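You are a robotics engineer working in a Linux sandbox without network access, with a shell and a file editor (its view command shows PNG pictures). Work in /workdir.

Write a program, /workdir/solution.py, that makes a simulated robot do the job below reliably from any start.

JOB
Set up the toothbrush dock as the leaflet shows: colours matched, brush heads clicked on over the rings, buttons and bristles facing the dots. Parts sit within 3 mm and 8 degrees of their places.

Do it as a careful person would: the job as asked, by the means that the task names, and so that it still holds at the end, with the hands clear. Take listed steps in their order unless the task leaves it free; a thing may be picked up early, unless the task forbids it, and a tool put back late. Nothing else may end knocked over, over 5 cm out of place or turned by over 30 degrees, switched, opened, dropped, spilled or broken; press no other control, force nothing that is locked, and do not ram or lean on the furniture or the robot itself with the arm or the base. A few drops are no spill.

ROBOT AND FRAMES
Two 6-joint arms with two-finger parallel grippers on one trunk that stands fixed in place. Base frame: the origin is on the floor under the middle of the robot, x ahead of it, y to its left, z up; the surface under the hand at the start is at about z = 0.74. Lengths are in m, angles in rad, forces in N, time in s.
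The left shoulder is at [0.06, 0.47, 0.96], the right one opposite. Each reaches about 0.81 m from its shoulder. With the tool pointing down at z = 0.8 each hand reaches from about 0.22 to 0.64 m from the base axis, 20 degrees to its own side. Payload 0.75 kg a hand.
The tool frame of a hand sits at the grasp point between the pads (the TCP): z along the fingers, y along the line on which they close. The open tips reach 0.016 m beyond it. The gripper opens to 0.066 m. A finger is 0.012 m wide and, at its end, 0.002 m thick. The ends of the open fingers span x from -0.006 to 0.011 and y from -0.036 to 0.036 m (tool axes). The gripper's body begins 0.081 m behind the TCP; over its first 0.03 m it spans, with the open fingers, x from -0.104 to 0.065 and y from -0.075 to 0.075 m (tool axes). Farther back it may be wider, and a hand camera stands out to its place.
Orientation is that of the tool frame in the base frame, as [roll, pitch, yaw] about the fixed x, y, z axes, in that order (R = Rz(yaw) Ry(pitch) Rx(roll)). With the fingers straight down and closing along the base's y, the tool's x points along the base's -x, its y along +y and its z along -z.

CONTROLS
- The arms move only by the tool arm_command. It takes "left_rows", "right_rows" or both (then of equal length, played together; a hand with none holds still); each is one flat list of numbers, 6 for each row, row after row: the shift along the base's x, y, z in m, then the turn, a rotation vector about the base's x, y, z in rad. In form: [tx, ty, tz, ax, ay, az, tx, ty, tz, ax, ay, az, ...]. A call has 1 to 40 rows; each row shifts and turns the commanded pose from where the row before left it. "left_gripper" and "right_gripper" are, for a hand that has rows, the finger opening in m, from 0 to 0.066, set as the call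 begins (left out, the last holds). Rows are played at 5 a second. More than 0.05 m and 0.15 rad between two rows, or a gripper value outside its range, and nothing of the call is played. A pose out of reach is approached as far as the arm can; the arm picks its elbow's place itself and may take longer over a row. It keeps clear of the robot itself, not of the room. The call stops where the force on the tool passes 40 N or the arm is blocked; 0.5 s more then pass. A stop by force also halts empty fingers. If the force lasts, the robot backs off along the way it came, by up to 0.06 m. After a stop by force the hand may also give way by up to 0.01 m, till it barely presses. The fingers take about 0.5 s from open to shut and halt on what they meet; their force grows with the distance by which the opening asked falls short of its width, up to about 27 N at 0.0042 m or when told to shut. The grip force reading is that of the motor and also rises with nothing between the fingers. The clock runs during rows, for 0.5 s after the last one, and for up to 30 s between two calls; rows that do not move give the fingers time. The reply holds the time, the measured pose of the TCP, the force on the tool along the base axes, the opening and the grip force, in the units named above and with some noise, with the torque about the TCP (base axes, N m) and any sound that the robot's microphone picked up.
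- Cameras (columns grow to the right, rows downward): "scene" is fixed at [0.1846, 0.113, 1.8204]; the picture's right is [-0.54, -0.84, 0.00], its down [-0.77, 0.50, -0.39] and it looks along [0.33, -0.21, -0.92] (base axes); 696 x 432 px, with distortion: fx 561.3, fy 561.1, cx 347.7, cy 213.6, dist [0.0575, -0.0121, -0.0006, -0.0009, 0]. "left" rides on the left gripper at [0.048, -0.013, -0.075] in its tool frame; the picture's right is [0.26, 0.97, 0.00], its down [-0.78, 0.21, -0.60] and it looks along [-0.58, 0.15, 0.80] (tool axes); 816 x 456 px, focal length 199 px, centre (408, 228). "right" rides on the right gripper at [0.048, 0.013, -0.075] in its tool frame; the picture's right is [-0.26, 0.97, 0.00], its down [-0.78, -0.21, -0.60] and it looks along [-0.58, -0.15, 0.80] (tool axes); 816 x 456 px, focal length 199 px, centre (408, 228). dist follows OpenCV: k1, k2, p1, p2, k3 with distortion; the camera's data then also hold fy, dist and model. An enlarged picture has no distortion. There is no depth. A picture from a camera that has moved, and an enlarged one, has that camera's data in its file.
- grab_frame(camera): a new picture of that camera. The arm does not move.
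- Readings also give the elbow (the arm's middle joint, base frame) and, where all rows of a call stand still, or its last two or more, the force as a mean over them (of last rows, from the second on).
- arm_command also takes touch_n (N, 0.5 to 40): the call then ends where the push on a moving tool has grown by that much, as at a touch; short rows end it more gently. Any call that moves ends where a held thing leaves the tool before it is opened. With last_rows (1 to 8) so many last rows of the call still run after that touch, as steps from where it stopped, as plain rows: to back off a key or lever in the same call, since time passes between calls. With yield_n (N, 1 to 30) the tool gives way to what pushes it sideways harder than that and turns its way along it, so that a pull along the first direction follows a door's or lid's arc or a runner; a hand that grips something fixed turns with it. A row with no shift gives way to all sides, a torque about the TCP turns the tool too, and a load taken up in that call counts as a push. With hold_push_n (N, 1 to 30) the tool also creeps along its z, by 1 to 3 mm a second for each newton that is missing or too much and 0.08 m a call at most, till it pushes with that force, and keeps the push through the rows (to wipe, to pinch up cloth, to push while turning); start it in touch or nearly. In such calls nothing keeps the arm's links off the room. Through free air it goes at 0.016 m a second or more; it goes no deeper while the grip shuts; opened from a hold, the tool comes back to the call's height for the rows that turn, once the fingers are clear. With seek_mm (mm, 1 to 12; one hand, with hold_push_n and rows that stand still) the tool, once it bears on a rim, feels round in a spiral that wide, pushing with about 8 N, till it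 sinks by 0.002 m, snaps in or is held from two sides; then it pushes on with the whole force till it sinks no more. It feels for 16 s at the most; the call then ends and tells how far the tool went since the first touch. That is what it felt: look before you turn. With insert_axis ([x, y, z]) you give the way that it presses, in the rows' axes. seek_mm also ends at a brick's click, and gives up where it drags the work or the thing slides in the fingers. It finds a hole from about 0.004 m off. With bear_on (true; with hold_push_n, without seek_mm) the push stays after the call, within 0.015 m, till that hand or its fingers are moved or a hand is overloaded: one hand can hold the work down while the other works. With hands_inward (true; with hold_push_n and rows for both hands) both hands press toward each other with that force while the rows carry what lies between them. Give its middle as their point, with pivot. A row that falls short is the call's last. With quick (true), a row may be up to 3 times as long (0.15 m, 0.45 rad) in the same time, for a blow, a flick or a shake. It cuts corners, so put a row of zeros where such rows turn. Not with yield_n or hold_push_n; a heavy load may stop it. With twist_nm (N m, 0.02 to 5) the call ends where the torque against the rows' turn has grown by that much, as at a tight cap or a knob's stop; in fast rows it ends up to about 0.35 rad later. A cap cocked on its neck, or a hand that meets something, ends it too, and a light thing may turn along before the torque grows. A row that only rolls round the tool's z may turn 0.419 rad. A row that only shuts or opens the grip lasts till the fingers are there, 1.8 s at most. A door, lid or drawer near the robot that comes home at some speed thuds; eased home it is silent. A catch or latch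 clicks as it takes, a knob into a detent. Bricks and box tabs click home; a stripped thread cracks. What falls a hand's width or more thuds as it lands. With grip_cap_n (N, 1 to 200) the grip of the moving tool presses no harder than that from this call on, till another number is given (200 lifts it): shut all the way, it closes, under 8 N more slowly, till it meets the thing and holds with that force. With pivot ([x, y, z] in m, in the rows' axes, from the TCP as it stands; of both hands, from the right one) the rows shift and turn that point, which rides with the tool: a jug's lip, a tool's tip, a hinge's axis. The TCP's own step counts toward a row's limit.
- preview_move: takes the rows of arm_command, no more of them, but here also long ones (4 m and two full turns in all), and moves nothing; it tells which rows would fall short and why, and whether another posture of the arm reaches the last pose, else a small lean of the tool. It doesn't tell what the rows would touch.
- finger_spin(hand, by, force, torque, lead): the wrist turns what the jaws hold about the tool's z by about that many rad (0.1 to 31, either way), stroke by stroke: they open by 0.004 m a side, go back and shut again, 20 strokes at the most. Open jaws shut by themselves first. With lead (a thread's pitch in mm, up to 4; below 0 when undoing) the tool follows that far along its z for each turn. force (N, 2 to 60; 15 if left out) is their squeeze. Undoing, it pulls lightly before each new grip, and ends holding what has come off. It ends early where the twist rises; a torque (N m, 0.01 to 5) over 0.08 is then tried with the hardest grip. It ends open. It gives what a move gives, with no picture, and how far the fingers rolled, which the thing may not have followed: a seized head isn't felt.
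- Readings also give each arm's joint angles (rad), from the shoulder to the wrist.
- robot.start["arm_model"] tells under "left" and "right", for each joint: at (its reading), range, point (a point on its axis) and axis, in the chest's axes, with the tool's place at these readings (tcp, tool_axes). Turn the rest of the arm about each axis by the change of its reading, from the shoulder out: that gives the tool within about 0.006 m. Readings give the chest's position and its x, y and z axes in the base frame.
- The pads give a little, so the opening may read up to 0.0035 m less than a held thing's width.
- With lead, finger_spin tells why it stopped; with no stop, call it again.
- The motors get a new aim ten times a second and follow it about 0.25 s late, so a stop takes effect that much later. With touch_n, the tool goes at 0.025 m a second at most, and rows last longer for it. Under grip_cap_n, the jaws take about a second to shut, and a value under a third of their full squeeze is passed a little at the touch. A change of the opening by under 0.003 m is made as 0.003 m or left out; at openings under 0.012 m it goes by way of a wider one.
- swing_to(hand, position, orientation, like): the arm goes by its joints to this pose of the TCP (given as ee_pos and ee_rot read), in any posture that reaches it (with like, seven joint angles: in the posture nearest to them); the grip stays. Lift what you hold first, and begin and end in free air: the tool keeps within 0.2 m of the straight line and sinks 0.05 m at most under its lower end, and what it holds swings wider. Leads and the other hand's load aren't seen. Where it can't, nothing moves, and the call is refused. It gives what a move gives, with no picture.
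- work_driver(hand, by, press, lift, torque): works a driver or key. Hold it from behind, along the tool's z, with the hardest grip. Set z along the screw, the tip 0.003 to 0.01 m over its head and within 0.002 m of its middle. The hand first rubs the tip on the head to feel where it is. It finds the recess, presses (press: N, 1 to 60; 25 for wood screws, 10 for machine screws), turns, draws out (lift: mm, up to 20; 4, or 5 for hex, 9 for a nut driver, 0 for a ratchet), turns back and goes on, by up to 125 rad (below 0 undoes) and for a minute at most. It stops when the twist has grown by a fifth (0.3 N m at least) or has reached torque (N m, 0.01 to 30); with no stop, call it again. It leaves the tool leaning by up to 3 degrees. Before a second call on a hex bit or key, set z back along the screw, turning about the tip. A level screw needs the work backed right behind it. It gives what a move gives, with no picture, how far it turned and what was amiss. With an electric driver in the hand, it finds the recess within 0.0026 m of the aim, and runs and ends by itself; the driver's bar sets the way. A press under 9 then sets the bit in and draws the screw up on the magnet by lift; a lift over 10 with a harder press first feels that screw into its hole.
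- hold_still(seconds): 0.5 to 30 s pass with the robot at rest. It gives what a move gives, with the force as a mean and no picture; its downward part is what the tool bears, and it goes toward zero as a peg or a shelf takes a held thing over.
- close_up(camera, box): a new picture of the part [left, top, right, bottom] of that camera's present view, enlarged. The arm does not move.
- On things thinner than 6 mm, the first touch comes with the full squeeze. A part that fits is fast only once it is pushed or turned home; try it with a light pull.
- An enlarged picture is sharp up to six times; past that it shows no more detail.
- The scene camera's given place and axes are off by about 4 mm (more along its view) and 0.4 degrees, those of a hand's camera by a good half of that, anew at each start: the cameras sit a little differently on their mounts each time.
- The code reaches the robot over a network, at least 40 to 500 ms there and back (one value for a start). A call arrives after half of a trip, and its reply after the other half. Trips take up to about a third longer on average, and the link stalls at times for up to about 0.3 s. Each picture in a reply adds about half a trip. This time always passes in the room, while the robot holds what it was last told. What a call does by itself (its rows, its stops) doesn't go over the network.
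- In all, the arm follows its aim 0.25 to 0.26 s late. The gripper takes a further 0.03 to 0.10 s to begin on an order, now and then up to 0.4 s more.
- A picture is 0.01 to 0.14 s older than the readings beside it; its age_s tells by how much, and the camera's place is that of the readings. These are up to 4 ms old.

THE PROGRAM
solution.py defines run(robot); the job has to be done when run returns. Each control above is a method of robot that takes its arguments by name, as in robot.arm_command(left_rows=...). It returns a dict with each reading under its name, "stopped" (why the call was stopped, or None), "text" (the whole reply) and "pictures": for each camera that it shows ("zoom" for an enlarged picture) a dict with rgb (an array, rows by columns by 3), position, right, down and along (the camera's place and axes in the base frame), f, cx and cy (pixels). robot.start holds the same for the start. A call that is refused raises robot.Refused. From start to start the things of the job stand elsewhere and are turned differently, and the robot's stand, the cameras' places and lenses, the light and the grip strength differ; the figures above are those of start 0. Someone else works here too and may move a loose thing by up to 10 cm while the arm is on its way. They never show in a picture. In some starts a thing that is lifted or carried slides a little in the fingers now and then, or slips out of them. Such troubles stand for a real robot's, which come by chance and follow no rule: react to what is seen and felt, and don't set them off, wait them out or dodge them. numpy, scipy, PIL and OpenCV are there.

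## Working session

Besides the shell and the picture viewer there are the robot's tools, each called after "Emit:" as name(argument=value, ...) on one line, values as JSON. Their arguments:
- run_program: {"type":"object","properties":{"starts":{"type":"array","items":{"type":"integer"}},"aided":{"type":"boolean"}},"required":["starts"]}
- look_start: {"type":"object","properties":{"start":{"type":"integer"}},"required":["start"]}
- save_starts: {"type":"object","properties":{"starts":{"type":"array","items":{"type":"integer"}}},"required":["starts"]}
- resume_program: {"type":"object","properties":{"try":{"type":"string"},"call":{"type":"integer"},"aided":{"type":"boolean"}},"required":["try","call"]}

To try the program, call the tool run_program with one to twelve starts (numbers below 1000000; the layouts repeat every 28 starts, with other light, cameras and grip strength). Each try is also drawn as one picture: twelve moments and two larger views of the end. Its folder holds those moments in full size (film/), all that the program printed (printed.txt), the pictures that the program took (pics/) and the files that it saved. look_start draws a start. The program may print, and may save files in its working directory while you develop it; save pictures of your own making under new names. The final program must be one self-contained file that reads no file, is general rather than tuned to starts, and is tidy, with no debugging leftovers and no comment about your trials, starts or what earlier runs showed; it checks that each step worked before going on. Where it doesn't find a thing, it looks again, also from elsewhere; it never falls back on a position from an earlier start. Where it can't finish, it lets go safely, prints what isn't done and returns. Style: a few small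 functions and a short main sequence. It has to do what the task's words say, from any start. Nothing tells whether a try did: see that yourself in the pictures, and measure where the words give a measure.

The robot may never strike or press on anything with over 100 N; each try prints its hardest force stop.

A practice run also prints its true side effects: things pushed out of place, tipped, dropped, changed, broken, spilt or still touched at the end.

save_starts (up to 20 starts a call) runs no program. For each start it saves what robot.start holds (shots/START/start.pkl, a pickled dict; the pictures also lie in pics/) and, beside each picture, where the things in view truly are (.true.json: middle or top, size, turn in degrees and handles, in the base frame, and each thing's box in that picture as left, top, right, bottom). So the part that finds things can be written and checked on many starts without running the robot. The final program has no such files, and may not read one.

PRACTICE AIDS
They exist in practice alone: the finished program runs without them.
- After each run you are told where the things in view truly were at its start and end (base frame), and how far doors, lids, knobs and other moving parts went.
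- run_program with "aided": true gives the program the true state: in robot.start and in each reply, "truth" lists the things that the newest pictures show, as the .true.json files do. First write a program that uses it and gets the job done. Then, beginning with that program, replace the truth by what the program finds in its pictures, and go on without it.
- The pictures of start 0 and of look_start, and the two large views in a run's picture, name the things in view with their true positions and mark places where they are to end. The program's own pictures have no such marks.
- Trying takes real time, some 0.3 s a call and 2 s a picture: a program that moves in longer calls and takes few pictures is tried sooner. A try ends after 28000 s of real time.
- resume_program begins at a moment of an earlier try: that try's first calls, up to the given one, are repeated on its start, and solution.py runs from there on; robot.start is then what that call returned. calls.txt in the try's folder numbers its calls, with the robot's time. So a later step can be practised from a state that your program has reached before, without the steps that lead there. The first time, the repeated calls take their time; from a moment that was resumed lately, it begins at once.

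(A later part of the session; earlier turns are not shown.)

```bash
cd /workdir && cat src/g_plan.py src/h_move.py
```

```text
# ---------------------------------------------------------------- planning

LEANS = np.array([-20, 0, 15, 30, 40, 50, 62, 75, 90]) * DEG
TURNS = np.arange(24) * 15 * DEG
BACK_OFF, LIFT, HOVER = 0.045, 0.03, 0.008
NO_WAY, DETOUR = 1e3, 9


def downward(azimuth, lean):
    """Orientation of a tool that points down, leaning toward an azimuth, its camera on the lower side."""
    return about(2, azimuth) @ about(1, -np.asarray(lean)) @ np.diag([-1.0, 1, -1])


class Grasps:
    """The ways to hold a part: tool poses in its frame (kinds x turns about its axis), with widths and costs.

    If the part is being held, the last kind is that hold."""

    def __init__(self, part):
        pad = np.array([3.5 * MM, 0, part.pad])
        kinds = []
        for height, width, turns in part.grips:
            for lean in LEANS:
                R = downward(0, lean)
                tips = (np.array([[-1.9, 0, 15.5], [8.1, 0, 15.5]]) * MM - pad) @ R[2]
                allowed = np.isin(np.arange(0, 360, 15), turns)
                kinds.append((pose(max(height * MM, 0.9 * MM - tips.min()) * UP - R @ pad, R), width * MM,
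                              np.where(allowed, 1.5 * (lean < 10 * DEG), NO_WAY)))
        if isinstance(part.carrier, Arm):
            kinds.append((inv(part.place), part.carrier.width + 1.5 * MM, np.zeros(len(TURNS))))
        first, self.widths, self.costs = map(np.array, zip(*kinds))
        self.poses = np.array([pose(turn=UP * turn) for turn in TURNS]) @ first[:, None]
        for failed in part.failed:
            self.costs += 4 * (norm((self.poses - failed)[..., :3, :3].reshape(self.costs.shape + (9,))) < 0.6)


def strain(arm, tools):
    """A cost that grows as the arm nears the end of its reach, of a joint's range, or a straight wrist."""
    q = backward(arm.shoulder, tools)
    stretch = norm(tools[..., :3, 3] - HAND * tools[..., :3, 2] - arm.shoulder)
    spare = np.minimum(q - JOINT_LOW, JOINT_HIGH - q)[..., [0, 1, 3, 4, 5]].min(-1)
    cost = (np.maximum(stretch - 0.575, 0) / 0.012) ** 2 + (np.maximum(0.45 - spare, 0) / 0.25) ** 2
    return np.where((stretch > 0.598) | (spare < 0.1), NO_WAY, cost + 0.3 * q[..., 3] ** 2)


def spheres(arm, tools, balls):
    """Middles and radii of the balls that ride on these tool poses, with those of the forearm."""
    P = np.einsum("...ij,nj->...ni", tools[..., :3, :3], balls[:, :3]) + tools[..., None, :3, 3]
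    q = backward(arm.shoulder, tools)
    along = (about(2, q[..., 0]) @ about(1, q[..., 1] + q[..., 2] - np.pi / 2))[..., None, :, 0]
    forearm = (tools[..., :3, 3] - HAND * tools[..., :3, 2])[..., None, :] - along * np.array([0.05, 0.1, 0.16, 0.22])[:, None]
    return np.concatenate([P, forearm], -2), np.r_[balls[:, 3], [0.04] * 4]


def clearance(P, radii, obstacles, enough=0.03):
    """The least gap between spheres and (shape, pose) obstacles."""
    least = np.full(P.shape[:-1], enough)
    for shape, T in obstacles:
        B = np.array(shape.blocks)
        low, high = np.c_[B[:, :2] - B[:, 2:4], B[:, 5]].min(0), np.c_[B[:, :2] + B[:, 2:4], B[:, 6]].max(0)
        local = apply(inv(T), P)
        near = (np.abs(local - (low + high) / 2) - (high - low) / 2).max(-1) < enough + radii
        least[near] = np.minimum(least[near], shape.distance(local[near]) - np.broadcast_to(radii, near.shape)[near])
    return least.min(-1)


def rate(world, arm, part, grasps, T, lift, quick=False):
    """For each grasp of a part at pose T: the cost of taking or leaving it there, and the best opening."""
    G = grasps.poses
    tools = T @ G
    cost = np.max([strain(arm, x) for x in (tools, pose(UP * lift) @ tools, tools @ pose(-UP * BACK_OFF))], 0)
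    cost[np.abs(tools[..., 2, 1]) > 0.15] = NO_WAY
    foot = np.einsum("...ji,...j->...i", G[..., :3, :3], -G[..., :3, 3]) - arm.mount[:3, 3]
    cost += (np.maximum(np.arctan2(foot[..., 0], foot[..., 2]) / DEG - 3, 0) / 5) ** 2
    cost += ((np.arccos(np.clip(-tools[..., 2, 2], -1, 1)) - 25 * DEG) / (30 * DEG)) ** 2
    opening = np.zeros(cost.shape)
    others = world.obstacles(skip=part)
    for width in () if quick else set(grasps.widths):
        ok = (cost < NO_WAY) & (grasps.widths == width)[:, None]
        if not ok.any():
            continue
        way_in = np.array([tools[ok] @ pose(-UP * d) for d in np.linspace(0, BACK_OFF, 5)])
        way_up = np.array([pose(UP * d) @ tools[ok] for d in np.linspace(0, lift, 3)])
        held = clearance(*spheres(arm, way_up, hand_balls(width)), others).min(0)
        openings = np.minimum(width + np.array([20, 13, 8]) * MM, OPEN)
        gaps = []
        for wide in openings:
            P, radii = spheres(arm, way_in, hand_balls(wide))
            gaps.append(np.minimum(clearance(P, radii, others + [(part.shape, T)]).min(0), held))
        room = np.max(gaps, 0)
        low = (P[0, ..., 2] - radii).min(-1) < min(apply(T, part.shape.points())[:, 2].min(), TABLE + DOCK_FLOOR) - 0.5 * MM
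        cost[ok] += NO_WAY * (low | (room < 1.5 * MM)) + (np.maximum(9 * MM - room, 0) / (3.5 * MM)) ** 2
        cost[ok] += (world.unseen(P, radii).max(0) / 0.012) ** 2
        opening[ok] = openings[np.argmax(gaps, 0)]
    return cost, opening


def push_cost(arm, tools):
    """Where a part is pressed on, the wrist should bear little of that."""
    q = backward(arm.shoulder, tools)
    forearm = (about(2, q[..., 0]) @ about(1, q[..., 1] + q[..., 2] - np.pi / 2))[..., 0]
    torque = np.cross(tools[..., :3, 2], UP)
    return (np.abs((torque * forearm).sum(-1)) / 0.5) ** 2 + (norm(torque) / 0.6) ** 2


def joined(take, leave):
    """The summed costs of all grasps, for each turn that the part makes between the two (turn x kind x turn)."""
    steps = np.arange(len(TURNS))
    return take + np.moveaxis(leave[..., (steps[:, None] + steps) % len(TURNS)], -2, 0)


class Move:
    """The cheapest of some carries by one arm, to a seat or to a spot on the way."""

    def __init__(self, arm, part, seat, grasps, costs, take, leave):
        turn, kind, at = np.unravel_index(costs.argmin(), costs.shape)
        self.cost, self.arm, self.part, self.seat = costs.min(), arm, part, seat
        self.grasp, self.width, self.turn = grasps.poses[kind, at], grasps.widths[kind], pose(turn=UP * TURNS[turn])
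        self.take_opening, self.leave_opening = take[kind, at], leave[kind, (at + turn) % len(TURNS)]

    @property
    def goal(self):
        return self.seat.T @ self.turn


def carries(world, seat, part):
    """Yields the best carries straight to the seat, then a list of those to free spots from which it can be reached."""
    grasps = Grasps(part)
    takes, leaves = {}, {}
    for arm in world.arms:
        if isinstance(part.carrier, Arm):
            cost = np.full(grasps.costs.shape, NO_WAY)
            cost[-1, 0] *= arm is not part.carrier
            takes[arm] = cost, cost
        else:
            cost, opening = rate(world, arm, part, grasps, part.T, LIFT)
            takes[arm] = cost + grasps.costs, opening
        cost, opening = rate(world, arm, part, grasps, shifted(seat.T, UP * 4 * MM), seat.depth + HOVER)
        leaves[arm] = cost + (part.kind == "head") * push_cost(arm, seat.T @ grasps.poses), opening
    yield [Move(arm, part, seat, grasps, joined(takes[arm][0], leaves[arm][0])[:1 if part.keyed else None], takes[arm][1], leaves[arm][1])
           for arm in world.arms]

    def by_way_of(spot, quick):
        rests = {arm: rate(world, arm, part, grasps, spot.T, HOVER, quick) for arm in world.arms}
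        onward = np.min([joined(leaves[arm][0] + grasps.costs, rests[arm][0]).min((1, 2)) for arm in world.arms], 0)
        onward = DETOUR + (onward[:, None, None] if part.keyed else onward.min())
        return min((Move(arm, part, spot, grasps, joined(takes[arm][0], rests[arm][0]) + onward, takes[arm][1], rests[arm][1])
                    for arm in world.arms), key=lambda move: move.cost)

    spots = sorted(world.free_spots(part), key=lambda spot: by_way_of(spot, True).cost)
    yield [by_way_of(spot, False) for spot in spots[:15:3]]


def plan(world, seat, parts):
    """The best carry of one of these parts toward a seat."""
    offers = [carries(world, seat, part) for part in parts]
    moves = [move for offer in offers for move in next(offer)]
    if min(move.cost for move in moves) > DETOUR + 3:
        moves += [move for offer in offers for move in next(offer)]
    return min(moves, key=lambda move: move.cost)


# ---------------------------------------------------------------- moving

def hand_and_load(arm, opening=0):
    balls = hand_balls(max(arm.width, opening))
    if arm.load:
        load = arm.load.shape.balls()
        balls = np.r_[balls, np.c_[apply(arm.load.place, load[:, :3]), load[:, 3]]]
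    return balls


def room(world, arm, tools, balls):
    """The least gap, up to 3 cm, that the hand has at these poses."""
    P, radii = spheres(arm, tools, balls)
    above = (P[..., 2] - radii).min(-1) - TABLE
    return np.min([clearance(P, radii, world.obstacles(skip=arm.load)), above, 0.03 - world.unseen(P, radii)], 0)


def travel(world, arm, goal, opening=None):
    """Takes the hand and its load to a pose: up and back as far as needed, across, and down again."""
    balls = hand_and_load(arm, opening or 0)

    def gaps(path):
        return room(world, arm, forward(arm.shoulder, path), balls)

    def ways_out(T):
        """Straight ways from T to places with more room, each with its cost and the room at its end."""
        home = unit((arm.shoulder - T[:3, 3]) * [1, 1, 0])
        for up in (0, 0.03, 0.06, 0.1, 0.14, 0.19):
            for back in (0 * UP, -0.05 * T[:3, 2], 0.05 * home, 0.11 * home):
                shift = UP * up + back
                if not shift.any() or strain(arm, shifted(T, shift)) < NO_WAY:
                    path = np.r_[[arm.joints(T)], arm.line(T, shifted(T, shift), 0.016)]
                    free = gaps(path)
                    yield norm(shift) + 60 * max(min(free[0], 0.012) - MM - free.min(), 0), path, free[-1]

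    outs, ins = list(ways_out(arm.T)), list(ways_out(goal))
    pairs = [(a[0] + b[0] + 20 * max(0.025 - min(a[2], b[2]), 0), a, b) for a in outs for b in ins]
    best, route = np.inf, None
    for bound, a, b in sorted(pairs, key=lambda pair: pair[0]):
        if bound >= best:
            break
        rows = int(np.abs((b[1][-1] - a[1][-1]) / JOINT_STEP).max()) + 2
        across = np.linspace(a[1][-1], b[1][-1], 2 * rows + 1)
        cost = a[0] + b[0] + 20 * max(0.025 - gaps(across).min(), 0)
        if cost < best:
            best, route = cost, np.r_[a[1][1:], across[2::2], b[1][-2::-1]]
    arm.follow(route, opening)


def park(world, arm):
    """Takes a hand up and to its own side, out of the other's way."""
    goal = pose((0.32, arm.shoulder[1], 1.05), downward(0, 20 * DEG))
    if norm(gap(arm.T, goal)[:3]) > 0.05:
        travel(world, arm, goal)


def make_way(world, arm):
    park(world, world.arms[1 - world.arms.index(arm)])


def viewpoint(world, arm, point, distance, azimuth, lean):
    """The cost and tool pose of the best view of a point from about this distance and direction."""
    azimuths, leans, scales = np.meshgrid(TURNS, np.arange(-15, 61, 7.5) * DEG, (0.85, 1, 1.2, 1.45))
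    tools = np.zeros(leans.shape + (4, 4))
    tools[..., :3, :3], tools[..., 3, 3] = downward(azimuths, leans), 1
    sight = arm.mount[:3, 3] + distance * scales[..., None] * unit(np.array([-0.12, 0, 1]))
    tools[..., :3, 3] = point - np.einsum("...ij,...j->...i", tools[..., :3, :3], sight)
    cost = strain(arm, tools) + (wrap(azimuths - azimuth) / 0.4) ** 2 + ((leans - lean) / 0.2) ** 2 + (np.log(scales) / 0.25) ** 2
    best = np.argsort(cost, axis=None)[:200]
    tools, cost = tools.reshape(-1, 4, 4)[best], cost.ravel()[best]
    cost += ((0.03 - room(world, arm, tools, hand_and_load(arm))) / 0.004) ** 2
    return cost.min(), tools[cost.argmin()]


def bearing(arm, point):
    return np.arctan2(*(point - arm.shoulder)[1::-1])


def peer(world, arms, point, distance, turn=0.0, lean=0.0, azimuth=None):
    """Aims the camera of the best placed of some arms at a point. turn counts from the arm's own direction."""
    views = {arm: viewpoint(world, arm, point, distance, bearing(arm, point) + turn if azimuth is None else azimuth, lean)
             for arm in arms}
    arm = min(views, key=lambda arm: views[arm][0])
    make_way(world, arm)
    if views[arm][0] < NO_WAY:
        travel(world, arm, views[arm][1])
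    return arm
```

```bash
cd /workdir && cat src/i_find.py src/j_work.py
```

```text
# ---------------------------------------------------------------- finding things

POSTS = [(0.46, 0.0), (0.48, -0.36), (0.5, 0.26), (0.6, -0.36), (0.36, -0.2), (0.36, 0.16), (0.5, 0.48), (0.5, -0.16),
         (0.62, 0.2), (0.36, -0.5), (0.66, -0.14), (0.68, -0.5), (0.36, 0.44), (0.7, 0.05)]
COARSE = (12, 8, 5, 3, 2)


def pixels(view, T, length):
    return length * view.f[0] / norm(T[:3, 3] - view.eye)


def spread_of(shift, height, tilt, yaw):
    return np.array([shift * MM, shift * MM, height * MM, tilt, tilt, yaw])


def track(view, thing, reach, spread, T=None):
    """Finds a thing again within reach (mm) of its pose. Returns the new pose and the share of its edges found."""
    T = thing.T if T is None else T
    start = best_shift(view, thing.shape, T, max(pixels(view, T, reach * MM), 4))
    return max((fit(view, thing.shape, first, spread, COARSE, T) for first in (start, T)), key=lambda found: found[1])


def examine(world, arm, thing, T, rough=False):
    """Checks a proposed pose in a close-up. Returns the refined pose, or None."""
    shape, is_part = thing.shape, thing in world.parts
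    view = world.look(arm, apply(T, shape.points(0.015)))
    spread = spread_of(10, 4, 0.02, 0.3) if tilt_of(T) < 0.5 else spread_of(10, 4, 0.2, 0.2)
    found = []
    for roll in np.arange(8) * 45 * DEG if is_part and thing.keyed else [0]:
        start = T @ pose(turn=UP * roll)
        middle, seen_at = apply(start, shape.middle), apply(best_shift(view, shape, start, pixels(view, T, 0.014)), shape.middle)
        height = middle[2] + is_part * (world.floor(seen_at) - TABLE)
        start = shifted(start, view.at_height(view.project(seen_at), height) - middle)
        found.append(fit(view, shape, start, spread_of(20, 20, 0.08, 0.1) if rough else spread, (18,) + COARSE)[0])
    T = max(found, key=lambda placed: support(view, shape, placed) @ [2, -1])
    seen, due = support(view, shape, T)
    whole = len(shape.edges(apply(inv(T), view.eye))[1])
    good = seen > 0.56 * due and seen > 0.47 * whole and colour_score(view, shape, T) > 0.15
    good = good and (thing.kind != "handle" or facing(view, thing, T) > 12)
    note(view, thing, T, seen, due, whole, good)
    return T if good else None


def facing(view, part, T):
    """By how many edge points a pose fits better than the same pose turned round."""
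    return (support(view, part.shape, T) - support(view, part.shape, T @ pose(turn=UP * np.pi))) @ [2, -1]


def note(*a):
    pass


def silhouettes(world, arm, thing):
    """Groups of points round what is already known, so that it isn't taken for this thing."""
    groups = [apply(part.T, part.shape.points(3 * MM)) for part in world.parts if part.T is not None]
    if thing.kind == "tray":
        groups += [apply(tray.T, tray.shape.points()) for tray in world.trays if tray.T is not None]
    if world.dock.T is not None and thing is not world.dock:
        groups += [apply(world.dock.T, np.array(circle(9, 22, 8, (x, -26))) * MM) for x in SOCKETS.values()]
    groups += [apply(arm.T, corners) for corners in finger_shape(arm.width).corners]
    eye = arm.T @ arm.mount
    return [points for points in groups if apply(inv(eye), points)[:, 2].min() > 0.005]


def identify(world, arm, view, thing, fallen=False, rough=False):
    """Looks for a thing in a wide view, standing and maybe lying. Returns its pose, or None."""
    known = silhouettes(world, arm, thing)
    for lies in (False, True)[:1 + fallen]:
        stances = [T for T in thing.stances if (tilt_of(T) > 0.5) == lies]
        for T in proposals(view, thing.shape, stances, known, 2) if stances else []:
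            T = examine(world, arm, thing, T, rough)
            twins = [other for other in world.things if other.kind == thing.kind and other is not thing]
            if T is not None and all(norm((other.T - T)[:3] @ np.r_[thing.shape.middle, 1]) > 0.012 for other in twins):
                return T
    return None


def search(world, things, near=None, arms=None, rough=False):
    """Looks from one place after another, then from other sides, until these things are found."""
    posts = [np.array([*post, TABLE]) for post in POSTS]
    if near is not None:
        near = np.array([*near[:2], TABLE])
        posts = sorted(posts + [near], key=lambda post: norm(post - near))
    rounds = [(post, turn, 0.3 - 0.04 * abs(turn)) for turn in (0, 0.9, -0.9) for post in posts]
    world.surveying = True
    for count, (post, turn, distance) in enumerate(rounds):
        if all(thing.T is not None for thing in things):
            break
        arm = peer(world, arms or world.arms, post, distance, turn)
        view = world.look(arm)
        for thing in things:
            if thing.T is None:
                thing.put(identify(world, arm, view, thing, near is not None or count > 3, rough))
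    world.surveying = False
    return all(thing.T is not None for thing in things)


def survey(world):
    """Finds the trays and all parts, and notes the holders and pegs in which they stand."""
    search(world, sorted(world.parts + world.trays, key=lambda thing: (thing.kind == "tray") + 2 * (thing.kind == "ring")))
    for tray in world.trays:
        if tray.T is not None:
            tray.put(upright((*tray.T[:2, 3], TABLE), yaw_of(tray.T)))
    for part in world.parts:
        if part.kind in STANDS and part.T is not None and tilt_of(part.T) < 0.2:
            world.stands.append(Thing(part.kind + " stand", stand_shape(*STANDS[part.kind])))
            world.stands[-1].put(part.T)


# ---------------------------------------------------------------- calibration

def calibrate_mount(world, arm):
    """Corrects the camera's place on the hand by where it sees the open fingers."""
    fingers = finger_shape(arm.width)
    fingers.solids = []
    view = world.look(arm, apply(arm.T, [(5 * MM, y, z) for y in (-0.047, 0.047) for z in (0.018, -0.02)]))
    view.blockers = []
    T, share = fit(view, fingers, best_shift(view, fingers, arm.T, 20), (2 * MM,) * 3 + (1e-4,) * 3, COARSE, arm.T)
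    if share > 0.5:
        arm.mount = inv(T) @ view.T


def solve_offsets(world, sights):
    """Sets the joint offsets and the dock's pose that best explain all sights of it. Returns the largest miss."""
    def dock(x):
        return upright((x[12], x[13], TABLE), x[14])

    def misses(x):
        offsets = dict(zip(world.arms, (x[:6], x[6:12])))
        return np.array([gap(forward(arm.shoulder, read + offsets[arm]) @ seen, dock(x)) for arm, read, seen in sights])

    first = np.r_[world.arms[0].offset, world.arms[1].offset, world.dock.T[:2, 3], yaw_of(world.dock.T)]
    x = least_squares(lambda x: np.r_[(misses(x) / spread_of(2.5, 2.5, 0.008, 0.008)).ravel(), x[:12] / 0.03], first).x
    world.arms[0].offset, world.arms[1].offset = x[:6], x[6:12]
    world.dock.put(dock(x))
    return norm(misses(x)[:, :3]).max()


def calibrate(world):
    """Finds the dock, and learns the true joint angles and the colour cast from views of it by both hands."""
    dock, sights = world.dock, []
    for arm in world.arms:
        calibrate_mount(world, arm)
    if not search(world, [dock], rough=True):
        raise Failure("the dock was not found")
    world.surveying = True
    for arm in world.arms[::-1]:
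        for turn, lean, distance in ((0, 0, 0.3), (0.9, 0.3, 0.27), (0, 0.7, 0.33), (-0.9, 0.3, 0.27), (0, 0.2, 0.4), (0.4, 0, 0.25)):
            peer(world, [arm], dock.T[:3, 3], distance, turn, lean)
            view = world.look(arm)
            T = identify(world, arm, view, dock, rough=True)
            if T is not None:
                plate = apply(T, np.array([(x, y, 20) for x in range(-130, 131, 4) for y in range(-42, 43, 4)]) * MM)
                world.white[arm] = white_of(sample(view.rgb, view.project(plate[view.shows(plate, skip=dock.shape)])[None]) * world.white[arm])
                sights.append((arm, arm.read, inv(arm.T) @ T))
                miss = solve_offsets(world, sights)
                print("calib", arm.side, miss * 1e3, arm.offset * 1e3, world.white[arm] * 100)


# ---------------------------------------------------------------- picking and placing

def refind(world, arm, part, reach):
    """Measures a part again in a close-up before the fingers close on it."""
    expected = part.T
    view = world.look(arm, apply(expected, part.shape.points(reach * MM / 2)))
    spread = spread_of(4, 3, 0.02, 0.03) if tilt_of(expected) < 0.2 else spread_of(4, 3, 0.05, 0.05)
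    T, share = track(view, part, reach, spread)
    if share < 0.45:
        raise Lost(part, expected)
    part.put(T, part.carrier)


def pick(world, move):
    """Closes the fingers on a part and lifts it."""
    arm, part = move.arm, move.part
    make_way(world, arm)
    travel(world, arm, part.T @ move.grasp @ pose(-UP * BACK_OFF), move.take_opening)
    for reach, back in ((12, 0.02), (5, 0)):
        refind(world, arm, part, reach)
        arm.glide(part.T @ move.grasp @ pose(-UP * back), 0.008)
    refind(world, arm, part, 4)
    for _ in range(5):
        miss = gap(arm.T, part.T @ move.grasp)[:3]
        print("pick miss", miss * 1e3)
        if norm(miss) < 1.3 * MM:
            break
        arm.glide(shifted(arm.T, 0.7 * miss), 0.005, touching=miss[2] < -3 * MM)
    part.failed.append(move.grasp)
    if norm(miss) > 3 * MM:
        raise Retry("the fingers did not get round the " + part.name)
    arm.grip(0, part.squeeze)
    print("width", arm.width * 1e3, move.width * 1e3)
    if not -4.5 * MM < arm.width - move.width < 2 * MM:
        arm.grip(move.take_opening)
        raise Retry("the fingers did not close on the " + part.name)
    arm.load = part
    part.put(shifted(part.T, -arm.T[:3, 1] * apply(inv(arm.T) @ part.T, UP * move.grasp[2, 3])[1]), arm)
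    arm.glide(shifted(arm.T, UP * LIFT), 0.006)
    check_load(arm, world.look(arm, apply(part.T, part.shape.points(6 * MM))))
    part.failed.pop()


def check_load(arm, view):
    """Measures how the part now sits in the fingers."""
    part = arm.load
    for reach, spread in ((4, spread_of(3, 3, 0.04, 0.03)), (14, spread_of(10, 10, 0.2, 0.2))):
        T, share = track(view, part, reach, spread)
        if share > 0.55:
            return part.put(T, arm)
    raise Retry("the " + part.name + " is not seen in the fingers")


def offset(move):
    """Shift and turn of the carried part from its goal."""
    return gap(move.goal, move.part.T)


def sight(world, move):
    """Measures the carried part and its base in one picture."""
    arm, part, base = move.arm, move.part, move.seat.base
    around = apply(move.goal, np.r_[np.eye(3), -np.eye(3)] * (0.05 if base is world.dock else 0.025))
    view = world.look(arm, np.r_[apply(part.T, part.shape.points()), around])
    check_load(arm, view)
    if base is not None:
        T, share = track(view, base, 9, spread_of(4, 4, 0.015, 0.02))
        if share < 0.45:
            raise Lost(base, base.T)
        base.put(T, base.carrier)


def steer(move, height, aside=0, touching=False):
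    """Brings the carried part to a height over its goal, and most of the way to it sideways."""
    miss = UP * height + aside - offset(move)[:3]
    move.arm.glide(shifted(move.arm.T, miss * [0.7, 0.7, 1]), 0.005, touching=touching)
    print("  h %.1f" % (height * 1e3), offset(move) * 1e3, move.arm.reply[move.arm.side + "_wrist_force"])


def lower(move, start, aside):
    """Lowers the carried part in short steps until it bears on something. Returns its height over the goal."""
    entry = move.seat.entry
    heights = entry + 1.5 * MM - 3.2 * MM * np.arange(-8, 12)
    for height in heights[(heights < start - MM) & (heights > (-4.5 if move.seat.base else -12) * MM)]:
        steer(move, height, aside, touching=height < entry)
        if height < entry and offset(move)[2] > height + 3.5 * MM:
            break
    return offset(move)[2]


def insert(world, move):
    """Carries the part over its seat and lowers it in, feeling round where it catches on a rim."""
    arm, part, seat = move.arm, move.part, move.seat
    rests = 5.5 * MM if part.kind == "head" or seat.base is None else 2.5 * MM
    travel(world, arm, shifted(move.goal, UP * (seat.depth + 0.02)) @ inv(part.place))
    height = seat.depth + 0.006
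    for attempt in range(9):
        sight(world, move)
        arm.glide(shifted(move.goal, UP * (height + 0.005)) @ inv(part.place), 0.006)
        aside = 0.5 * MM * (attempt // 2) * np.array([np.cos(2.4 * attempt), np.sin(2.4 * attempt), 0])
        steer(move, height, aside)
        sight(world, move)
        lower(move, height, aside)
        sight(world, move)
        print("attempt", attempt, part.name, offset(move) * 1e3)
        if offset(move)[2] < rests:
            return
        height = max(offset(move)[2], seat.entry) + 0.005
        arm.glide(shifted(arm.T, UP * (height - offset(move)[2])), 0.005)
    raise Retry("the " + part.name + " does not go in")


def press(move):
    """Pushes a head home, straight and ever harder, until it snaps. Returns whether it did."""
    arm, part = move.arm, move.part
    q, bias = arm.joints(shifted(move.goal, UP * 3 * MM) @ inv(part.place)), np.zeros(6)
    for force in np.arange(4, 38, 3):
        arm.send([arm.aim_for(q - arm.offset, arm.yielding(part.T[:3, 3], -UP * force) + bias)] * 2)
        print("  F", force, offset(move) * 1e3, arm.reply[arm.side + "_wrist_force"])
        if "snap" in arm.reply["text"]:
            return True
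        miss = gap(part.T, move.goal) * [1, 1, 0, 1, 1, 1]
        bias += 0.5 * np.linalg.solve(jacobian(arm.shoulder, arm.q, part.place[:3, 3]), miss)
    return False


def let_go(arm, opening):
    """Eases off, opens the fingers and backs away along them."""
    arm.send([arm.aim_for(arm.read, 0)])
    arm.slack = np.zeros(6)
    part, T = arm.load, arm.load.T
    arm.grip(opening)
    arm.load = None
    part.put(T)
    arm.glide(arm.T @ pose(-UP * BACK_OFF), 0.008)


def place(world, move):
    """Seats the carried part, or stands it on a spot, and checks that it stays there."""
    arm, part, seat = move.arm, move.part, move.seat
    insert(world, move)
    if part.kind == "head" and seat.base is not None:
        press(move)
    let_go(arm, move.leave_opening)
    part.put(move.goal, seat.base)
    view = world.look(arm, np.r_[apply(part.T, part.shape.points(0.006)), apply(move.goal, np.r_[np.eye(3), -np.eye(3)] * 0.035)])
    if seat.base is not None:
        seat.base.put(track(view, seat.base, 6, spread_of(4, 4, 0.015, 0.02))[0], seat.base.carrier)
    T, share = track(view, part, 4, spread_of(3, 3, 0.03, 0.05))
    print("placed", part.name, seat.name, "%.2f" % share, gap(move.goal, T) * 1e3)
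    if seat.base is None:
        part.put(T)
    else:
        seat.part = part


def fill(world, seat):
    """Gets a part into a seat, by way of a free spot if need be."""
    for _ in range(8):
        if seat.part:
            return
        loose = [part for part in seat.parts if part.carrier is None]
        move = plan(world, seat, loose)
        print(">>", seat.name, move.arm.side, "%.1f" % move.cost, move.seat.name, move.grasp[:3, 3] * 1e3, "lean %.0f" % (np.arccos(-move.grasp[2, 2]) / DEG))
        if move.cost >= NO_WAY:
            raise Failure("no way to " + seat.name)
        pick(world, move)
        move = plan(world, seat, [move.part])
        print("  >", "%.1f" % move.cost, move.seat.name)
        if move.cost >= NO_WAY:
            raise Failure("no way to " + seat.name)
        place(world, move)
        for step in world.steps:
            for other in step:
                if other.part:
                    other.part.put(other.T, other.base)
```

Emit:
run_program(starts=[27,1], aided=true)

```text
start 27: the program crashed; ended at 189 s after 119 calls; force stops 0; side effects: tb handle teal is still touched; picture: runs/023_start27/film.png
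truly, at the start (base frame, m): toothbrush dock middle [0.424, -0.041, 0.761], turned -137.0 degrees; teal toothbrush handle middle [0.429, 0.311, 0.82], turned -78.0 degrees; teal marker ring middle [0.556, -0.453, 0.749], turned -153.0 degrees; pink toothbrush handle middle [0.52, 0.217, 0.82], turned -78.0 degrees; pink marker ring middle [0.416, -0.5, 0.744], turned 35.0 degrees; blue toothbrush handle middle [0.451, 0.203, 0.82], turned -78.0 degrees; blue marker ring middle [0.48, -0.237, 0.744], turned 98.0 degrees; yellow toothbrush handle middle [0.498, 0.325, 0.82], turned -78.0 degrees; yellow marker ring middle [0.434, -0.336, 0.749], turned 130.0 degrees; rinse beaker middle [0.634, -0.192, 0.781], turned 41.0 degrees; sand timer middle [0.427, 0.254, 0.785], turned 30.0 degrees; brush head middle [0.468, -0.299, 0.785], turned -90.0 degrees; brush head middle [0.468, -0.343, 0.785], turned -90.0 degrees; brush head middle [0.468, -0.387, 0.785], turned -90.0 degrees; brush head middle [0.468, -0.431, 0.785], turned -90.0 degrees; brush head tray middle [0.465, -0.365, 0.749], turned -90.0 degrees
truly, at the end (base frame, m): toothbrush dock middle [0.424, -0.041, 0.761], turned -137.0 degrees; teal toothbrush handle middle [0.429, 0.312, 0.849], turned -79.0 degrees; teal marker ring middle [0.556, -0.453, 0.749], turned -153.0 degrees; pink toothbrush handle middle [0.52, 0.217, 0.82], turned -78.0 degrees; pink marker ring middle [0.416, -0.5, 0.744], turned 35.0 degrees; blue toothbrush handle middle [0.451, 0.203, 0.82], turned -78.0 degrees; blue marker ring middle [0.48, -0.237, 0.744], turned 98.0 degrees; yellow toothbrush handle middle [0.498, 0.325, 0.82], turned -78.0 degrees; yellow marker ring middle [0.434, -0.336, 0.749], turned 130.0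 degrees; rinse beaker middle [0.634, -0.192, 0.781], turned 41.0 degrees; sand timer middle [0.427, 0.254, 0.785], turned 30.0 degrees; brush head middle [0.468, -0.299, 0.785], turned -90.0 degrees; brush head middle [0.468, -0.343, 0.785], turned -90.0 degrees; brush head middle [0.468, -0.387, 0.785], turned -90.0 degrees; brush head middle [0.468, -0.431, 0.785], turned -90.0 degrees; handle tray middle [0.435, 0.256, 0.748], turned -78.0 degrees
Traceback (most recent call last):
  File "solution.py", line 8, in run
    fill(w,seat); checkpoint(w,seat.name+' %.0f'%(time.time()-t))
    ~~~~^^^^^^^^
  File "/workdir/src/j_work.py", line 168, in fill
    pick(world, move)
    ~~~~^^^^^^^^^^^^^
  File "/workdir/src/j_work.py", line 42, in pick
    check_load(arm, world.look(arm, apply(part.T, part.shape.points(6 * MM))))
    ~~~~~~~~~~^^^^^^^^^^^^^^^^^^^^^^^^^^^^^^^^^^^^^^^^^^^^^^^^^^^^^^^^^^^^^^^^
  File "/workdir/src/j_work.py", line 53, in check_load
    raise Retry("the " + part.name + " is not seen in the fingers")
<run_path>.Retry: the teal handle is not seen in the fingers

start 1: the program crashed; ended at 568 s after 305 calls; force stops 0; side effects: tb handle teal is still touched; picture: runs/023_start1/film.png
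truly, at the start (base frame, m): toothbrush dock middle [0.475, -0.089, 0.761], turned -1.0 degrees; teal toothbrush handle middle [0.503, 0.267, 0.82], turned -94.0 degrees; teal marker ring middle [0.353, -0.318, 0.744], turned -164.0 degrees; pink toothbrush handle middle [0.566, 0.153, 0.82], turned -94.0 degrees; pink marker ring middle [0.561, -0.358, 0.749], turned -68.0 degrees; blue toothbrush handle middle [0.496, 0.158, 0.82], turned -94.0 degrees; blue marker ring middle [0.525, -0.227, 0.744], turned -141.0 degrees; yellow toothbrush handle middle [0.573, 0.263, 0.82], turned -94.0 degrees; yellow marker ring middle [0.349, -0.425, 0.744], turned -149.0 degrees; rinse beaker middle [0.638, -0.224, 0.781], turned 120.0 degrees; sand timer middle [0.43, 0.295, 0.785], turned 29.0 degrees; brush head middle [0.518, -0.299, 0.785], turned -90.0 degrees; brush head middle [0.518, -0.343, 0.785], turned -90.0 degrees; brush head middle [0.518, -0.387, 0.785], turned -90.0 degrees; brush head middle [0.518, -0.431, 0.785], turned -90.0 degrees; brush head tray middle [0.515, -0.365, 0.749], turned -90.0 degrees
truly, at the end (base frame, m): toothbrush dock middle [0.475, -0.089, 0.761], turned -1.0 degrees; teal toothbrush handle middle [0.503, 0.265, 0.848], turned -94.0 degrees; teal marker ring middle [0.353, -0.318, 0.744], turned -164.0 degrees; pink toothbrush handle middle [0.433, -0.082, 0.837], turned 1.0 degrees; pink marker ring middle [0.561, -0.358, 0.749], turned -68.0 degrees; blue toothbrush handle middle [0.477, -0.083, 0.837], turned -2.0 degrees; blue marker ring middle [0.525, -0.227, 0.744], turned -141.0 degrees; yellow toothbrush handle middle [0.521, -0.084, 0.837], turned 2.0 degrees; yellow marker ring middle [0.349, -0.425, 0.744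], turned -149.0 degrees; rinse beaker middle [0.638, -0.224, 0.781], turned 120.0 degrees; sand timer middle [0.43, 0.295, 0.785], turned 29.0 degrees; brush head middle [0.518, -0.299, 0.785], turned -90.0 degrees; brush head middle [0.518, -0.343, 0.785], turned -90.0 degrees; brush head middle [0.518, -0.387, 0.785], turned -90.0 degrees; brush head middle [0.518, -0.431, 0.785], turned -90.0 degrees; handle tray middle [0.495, 0.213, 0.748], turned -94.0 degrees
Traceback (most recent call last):
  File "solution.py", line 8, in run
    fill(w,seat); checkpoint(w,seat.name+' %.0f'%(time.time()-t))
    ~~~~^^^^^^^^
  File "/workdir/src/j_work.py", line 168, in fill
    pick(world, move)
    ~~~~^^^^^^^^^^^^^
  File "/workdir/src/j_work.py", line 42, in pick
    check_load(arm, world.look(arm, apply(part.T, part.shape.points(6 * MM))))
    ~~~~~~~~~~^^^^^^^^^^^^^^^^^^^^^^^^^^^^^^^^^^^^^^^^^^^^^^^^^^^^^^^^^^^^^^^^
  File "/workdir/src/j_work.py", line 53, in check_load
    raise Retry("the " + part.name + " is not seen in the fingers")
<run_path>.Retry: the teal handle is not seen in the fingers
```

```bash
cd /workdir && tail -15 runs/023_start27/out.txt; echo; grep -n "==" runs/023_start1/out.txt; awk '/checkpoint.*survey/{f=1} f' runs/023_start1/out.txt | head -150
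```

```text
  t059 c102 head OK 194/266/266 col 0.88 z6.0 at [ 469.7 -344.7  740.8] yaw -89 tilt 1
  t060 c103 tray OK 107/130/181 col 0.54 z1.8 at [ 465.3 -365.3  737.1] yaw 90 tilt 2
  t061 c107 teal handle OK 243/319/319 col 0.76 z3.8 at [425.9 312.1 744.1] yaw 163 tilt 0
== checkpoint 107 survey 167
>> teal handle left 0.2 teal handle [  0.    0.  112.9] lean 30
  t062 c109 teal handle 0.56 [ -1.7  -3.9  -1.8 -15.8   8.6  18.1] z2.2
  t063 c111 teal handle 0.55 [ -0.8  -3.6   0.4 -22.1   6.4  15.2] z1.9
  t064 c113 teal handle 0.52 [ -0.5  -1.4   0.6 -12.7   2.    5.1] z1.7
pick miss [0.9 1.1 1.1]
pick miss [-1.6  0.8  0.4]
pick miss [0.7 0.1 1.4]
pick miss [-0.3 -0.1 -0.2]
width 24.2 26.000000000000004
  t065 c119 teal handle 0.51 [-0.1 -0.4 -0.2 -4.9  4.4  4.4] z1.6
  t066 c119 teal handle 0.55 [  0.2   1.2   0.2  -1.8   0.2 -65.7] z1.6

26:== checkpoint 45 calib 73
65:== checkpoint 110 survey 204
128:== checkpoint 180 yellow handle 353
180:== checkpoint 237 blue handle 493
233:== checkpoint 295 pink handle 624
== checkpoint 110 survey 204
>> yellow handle left 9.4 spot [  0.    1.8 112.7] lean 15
  t054 c113 yellow handle 0.83 [-0.6 -1.7 -1.7 -0.2  7.2  2.5] z2.6
  t055 c115 yellow handle 0.84 [ 0.   0.3 -0.3 -0.8  4.1 -2.4] z2.4
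  t056 c117 yellow handle 0.85 [-0.4 -0.2  0.5 -0.6  4.  -1.6] z1.9
pick miss [ 1.2 -0.5  2.7]
pick miss [-0.7 -0.2  0.7]
width 25.2 26.000000000000004
  t057 c121 yellow handle 0.87 [ 1.1 -0.2  0.2 19.4 -8.7  4.9] z1.8
  > 9.4 spot
  t058 c123 yellow handle 0.86 [ 0.2 -0.2 -0.  -2.4 -1.3 -3.4] z1.9
  h 10.0 [0.2 1.1 7.9 4.2 3.2 7.4] [0.3, -0.1, 0.4]
  t059 c126 yellow handle 0.86 [-0.  -0.  -0.  -0.4  0.4  0.1] z1.9
  h 8.7 [ 0.9 -1.5  9.  -2.3  2.9  1.8] [-3.0, 4.7, -1.3]
  h 5.5 [-1.9  0.9  4.6  1.7  6.9  4.7] [-0.9, 1.9, -0.4]
  h 2.3 [ 0.3 -1.7  6.1 -0.9  4.2 -2.5] [-3.4, 5.2, 0.1]
  t060 c130 yellow handle 0.85 [ 0.  -0.1 -0.  -0.5 -0.1 -1.3] z1.9
attempt 0 yellow handle [ 0.8 -2.3  6.2 -4.2  3.4 -4.5]
  t061 c132 yellow handle 0.84 [ 0.   0.   0.   0.2 -0.4  0.6] z1.9
  h 11.2 [-2.2  2.4 10.1  8.9  4.8  1.3] [-0.8, 2.0, 0.3]
  t062 c135 yellow handle 0.86 [ 0.  -0.  -0.  -0.2 -0.1 -0.2] z1.9
  h 8.7 [-0.1 -1.6  9.6  3.8  3.3 -5.5] [-3.8, 5.4, -0.2]
  h 5.5 [-0.2 -1.1  5.1  3.8  3.  -7.9] [0.4, -2.1, 0.9]
  h 2.3 [-0.6  0.3  1.4  7.6  3.9 -7.4] [0.3, -1.4, 0.6]
  h -0.9 [ 0.5  0.3 -0.3  6.3  1.3 -8.7] [-0.7, -1.9, 9.8]
  h -4.1 [ 1.5 -0.4 -0.4  4.  -3.7 -6.6] [-0.9, -1.0, 9.6]
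  t063 c141 yellow handle 0.86 [-0.1 -0.  -0.  -0.5  1.5 -0.4] z1.9
attempt 1 yellow handle [ 1.5 -0.6 -0.5  1.4 -1.2 -7.1]
  t064 c145 yellow handle 0.87 [  1.4  -0.9  -0.9   1.5  -1.3 -10.1] z2.4
placed yellow handle spot 0.87 [  1.4  -0.9  -0.9   1.5  -1.3 -10.1]
>> yellow handle right 0.2 yellow handle [  0.    0.  112.9] lean 30
  t065 c148 yellow handle 0.93 [-2.2  3.5 -1.3 -7.   5.5 -0.6] z2.1
  t066 c150 yellow handle 0.92 [-0.2  0.1  0.6  0.9 -1.2 -0.3] z1.9
  t067 c152 yellow handle 0.91 [-0.3  0.   0.1  0.3  0.1 -4. ] z1.7
pick miss [-1.9 -0.1 -0.3]
pick miss [-0.6  2.1  2.6]
pick miss [ 0.1 -1.4 -1.3]
pick miss [-0.3 -1.3 -1.8]
pick miss [0.9 1.6 1.8]
width 25.2 26.000000000000004
  t068 c160 yellow handle 0.88 [ 0.3 -1.   0.4 -7.3 -0.8 -0.2] z1.5
  > 0.1 yellow handle
  t069 c162 yellow handle 0.85 [ 0.   0.1  0.1  2.7 -0.6 -0.3] z1.5
  t070 c162 dock 0.80 [ 0.8  1.2  0.   0.7 -1.3 -2.2] z1.5
  h 26.0 [ 2.6  1.1 29.1 -3.9  7.7 -3.9] [-7.6, -4.4, -1.9]
  t071 c165 yellow handle 0.87 [-0.1 -0.  -0.  -0.6  0.7  2.5] z1.5
  t072 c165 dock 0.80 [-0.1  0.1  0.1  0.3  0.7 -0. ] z1.5
  h 24.7 [ -2.5  -1.5  21.3 -11.4  20.   -0.9] [8.7, 3.8, -1.2]
  h 21.5 [ 2.   2.9 26.5 -4.7  8.4 -4.7] [-8.2, -3.5, -0.7]
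  h 18.3 [-2.2 -0.  17.2 -8.7 14.   5.1] [8.9, 5.0, -1.4]
  h 15.1 [-0.8  1.1 17.4 -5.8 12.3  7. ] [-7.9, -5.5, 0.4]
  h 11.9 [-1.5  0.7 12.  -4.3 10.9 22.5] [2.0, 1.5, 1.0]
  h 8.7 [-1.8  0.4  9.1 -3.5 10.3 31.2] [2.6, 1.8, 1.3]
  h 5.5 [-1.6  0.4  5.4 -3.6 12.1 33.4] [-7.9, -4.2, -1.1]
  h 2.3 [-1.4  0.7  2.4 -3.8 13.2 42.9] [-8.5, -4.6, 0.6]
  h -0.9 [-1.3  0.7  0.4 -1.  13.4 48.1] [-8.1, -5.4, 0.6]
  h -4.1 [-1.2  0.9 -0.8  5.7 13.7 55.4] [1.7, 1.2, 8.6]
  t073 c176 yellow handle 0.88 [ 0.2  0.5  0.3  8.5 -2.1 -7.6] z1.5
  t074 c176 dock 0.76 [ 0.1  0.1 -0.1 -0.  -0.7 -0.6] z1.5
attempt 0 yellow handle [ 0.1  1.4 -0.6 12.5 12.2 49.3]
  t075 c180 dock 0.83 [ 0.3  0.   0.  -0.1  0.1  0.4] z1.9
  t076 c180 yellow handle 0.87 [ 0.2  1.7 -0.7 11.5 -1.2 50. ] z1.9
placed yellow handle yellow handle 0.87 [ 0.2  1.7 -0.7 11.5 -1.2 50. ]
== checkpoint 180 yellow handle 353
>> blue handle left 9.5 spot [  1.8   0.  116.7] lean 15
  t077 c183 blue handle 0.76 [  3.5   3.9  -0.6 -13.7  -5.5  29.4] z2.7
  t078 c185 blue handle 0.75 [ 0.2  0.   0.3  0.1 -0.2 10.7] z2.4
  t079 c187 blue handle 0.78 [-0.4  0.  -0.1  0.8 -0.  -3.4] z2.1
pick miss [0.4 0.5 0.5]
width 21.3 22.0
  t080 c190 blue handle 0.80 [ -0.8   2.5   0.2  15.7 -12.2   7.5] z1.8
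  > 9.4 spot
  t081 c192 blue handle 0.74 [ -0.   -0.2   0.1  -1.2  -0.5 -16.8] z1.9
  h 10.0 [-2.4  1.5  6.5  0.9  3.7  1.2] [1.1, -2.9, 0.5]
  t082 c195 blue handle 0.73 [  0.1   0.   -0.2   0.    1.6 -14.4] z1.9
  h 8.7 [  0.7  -3.6  10.5  -9.1  -1.1 -13.1] [-4.5, 6.3, -2.0]
  h 5.5 [ -0.7   1.5   6.1  -2.9   2.9 -16.2] [3.4, -7.0, -1.3]
  h 2.3 [  1.4  -0.9   4.3 -12.   -2.8 -16.7] [-1.4, 3.6, 0.4]
  h -0.9 [  2.2  -0.7  -0.9 -15.2 -10.5 -18.8] [0.8, -4.3, 10.8]
  h -4.1 [  2.9  -1.4  -1.1 -17.6 -16.8 -20.4] [-0.7, -3.6, 13.1]
  h -7.3 [  3.5  -1.9  -1.1 -24.  -22.4 -24. ] [-0.2, -4.2, 13.1]
  t083 c202 blue handle 0.70 [ -2.3   1.7   0.2  16.8  21.5 -14.2] z1.9
attempt 0 blue handle [  1.5  -0.7  -0.8  -9.3  -0.4 -39. ]
  t084 c206 blue handle 0.74 [ 2.9 -1.6 -0.6  2.  -3.2 23.3] z2.3
placed blue handle spot 0.74 [ 2.9 -1.6 -0.6  2.  -3.2 23.3]
>> blue handle right 0.2 blue handle [  1.8   0.  116.7] lean 15
  t085 c209 blue handle 0.81 [-2.2  2.3  0.  -8.8  3.4 -3.7] z2.7
  t086 c211 blue handle 0.77 [ 0.1  0.5  0.1  0.3  0.6 -9.6] z2.5
  t087 c213 blue handle 0.84 [ 0.1 -0.4 -0.2 -1.   0.  -5. ] z2.1
pick miss [2.3 1.4 1.5]
pick miss [-0.7 -0.5  0. ]
width 21.3 22.0
  t088 c217 blue handle 0.89 [ 0.5 -1.   0.3 -7.8 -1.7 -8.1] z1.9
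  > 0.1 blue handle
  t089 c219 blue handle 0.75 [ 0.2  0.3 -0.4  2.8  1.8  9. ] z1.6
  t090 c219 dock 0.84 [-2.8 -1.   0.2 -3.3  3.1  2.4] z1.6
  h 26.0 [-0.1  0.2 23.7 -3.5 -0.1 -0.4] [1.2, 0.7, 0.9]
  t091 c222 blue handle 0.77 [-0.1  0.1  0.1  0.  -0.  -2.4] z1.7
  t092 c222 dock 0.85 [-0.  -0.   0.1 -3.   0.1  0. ] z1.7
  h 24.7 [ 1.2  2.2 25.2  4.3 -3.2 -0.7] [-5.8, -5.7, -1.6]
  h 21.5 [-1.7 -1.2 18.3  0.5 -0.   2.1] [6.1, 7.5, 0.0]
  h 18.3 [ 0.3  1.  20.8  6.3 -5.1 -0.5] [-4.3, -4.6, -1.6]
  h 15.1 [ 0.2  0.1 15.4  6.6 -7.2 -7.9] [1.5, 2.1, 1.4]
  h 11.9 [ 0.2 -0.3 12.5  6.6 -7.1 -7.6] [2.8, 2.4, 0.6]
  h 8.7 [ 0.2 -0.1 10.4  8.6 -7.1 -8.9] [1.0, 1.1, 1.3]
  h 5.5 [  0.2  -0.4   7.8   6.8 -10.   -9. ] [1.6, 1.2, 1.2]
  h 2.3 [-0.  -0.2  4.2  6.8 -7.9 -6.8] [0.9, 1.2, 2.1]
  h -0.9 [ 0.1 -0.1  1.1  5.9 -7.9 -8.9] [1.1, 0.7, 0.9]
  h -4.1 [  0.7  -0.1  -1.2   5.9 -11.8  -6.5] [2.0, 2.7, 9.5]
  t093 c233 blue handle 0.77 [-0.2  0.3  0.1  1.9  1.   4.2] z1.7
  t094 c233 dock 0.84 [ 0.2  0.  -0.3  0.5  0.4 -0.7] z1.7
attempt 0 blue handle [  0.2   0.2  -1.1   6.8 -10.4  -2.3]
  t095 c237 dock 0.84 [-0.4 -0.2  0.1 -0.6  3.   0.1] z2.5
  t096 c237 blue handle 0.73 [-0.1  0.3 -1.2  3.5  1.6  0. ] z2.5
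placed blue handle blue handle 0.73 [-0.1  0.3 -1.2  3.5  1.6  0. ]
== checkpoint 237 blue handle 493
>> pink handle left 9.5 spot [  0.    0.  116.9] lean 30
  t097 c240 pink handle 0.81 [  1.3   0.7   2.7   7.    5.6 -17.5] z2.1
  t098 c242 pink handle 0.75 [ 0.3 -0.4  0.1 -2.4 -1.  -5.1] z1.9
  t099 c244 pink handle 0.78 [ 0.1  0.2  0.3 -0.   0.3  3. ] z1.7
pick miss [ 0.2  2.1 -0.2]
pick miss [0.7 0.8 0.2]
width 21.3 22.0
  t100 c248 pink handle 0.68 [  1.5  -0.3   0.6 -13.  -36.2 -40.8] z1.5
  > 9.6 spot
  t101 c250 pink handle 0.77 [ 0.4 -0.3 -0.3 -3.8 -0.1 -7.5] z1.5
  h 10.0 [-0.9  1.8  7.4  0.6 -0.   5.4] [0.3, -1.6, 1.3]
  t102 c253 pink handle 0.73 [-0.1 -0.  -0.1 -0.7  2.1 -2.5] z1.6
  h 8.7 [-0.5 -0.3  7.1 -3.8  0.8 -4. ] [-3.0, 5.7, 0.5]
  h 5.5 [ 0.4 -0.6  6.6 -7.3  2.5 -1. ] [-0.2, -1.0, 1.0]
  h 2.3 [0.4 2.  2.4 0.6 1.9 1.9] [1.9, -1.6, 1.3]
  h -0.9 [ 0.7 -0.8  1.  -0.7 -1.2  0.9] [-2.4, 6.2, -0.3]
  h -4.1 [ 0.8  0.5 -2.1  4.8 -2.9  4.2] [0.1, -1.6, 2.7]
  h -7.3 [ 1.1  0.2 -2.1  4.9 -6.   0.3] [-0.6, 1.5, 5.0]
  t103 c260 pink handle 0.78 [ -0.2   0.    0.   -0.1   1.7 -15.5] z1.6
attempt 0 pink handle [  1.1  -0.1  -2.    3.8  -5.1 -15.3]
  t104 c264 pink handle 0.74 [ 1.9  0.1 -2.4 -1.  -2.6 18.6] z1.9
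placed pink handle spot 0.74 [ 1.9  0.1 -2.4 -1.  -2.6 18.6]
>> pink handle right 0.3 pink handle [  1.8   0.  116.7] lean 15
  t105 c267 pink handle 0.81 [-2.6  2.7  2.1 -5.5  2.2 20.2] z2.7
  t106 c269 pink handle 0.79 [ 0.1  0.  -0.6  0.4  1.4 21.2] z2.5
  t107 c271 pink handle 0.89 [-0.2  0.1  0.  -0.3  0.4 -0.8] z2.1
pick miss [0.7 2.1 2.2]
pick miss [-0.2  0.1  0.9]
width 21.3 22.0
  t108 c275 pink handle 0.82 [ 0.2  0.   0.2  1.6  1.2 -2.3] z1.9
  > 0.1 pink handle
  t109 c277 pink handle 0.78 [ -0.1   0.3   0.4   1.1  -2.2 -20.7] z1.7
  t110 c277 dock 0.84 [ 0.1 -0.2  0.1  0.1 -2.4  0.4] z1.7
  h 26.0 [ 0.6 -0.7 25.3 -0.2 -2.8 -5.5] [1.1, 1.1, 0.9]
```

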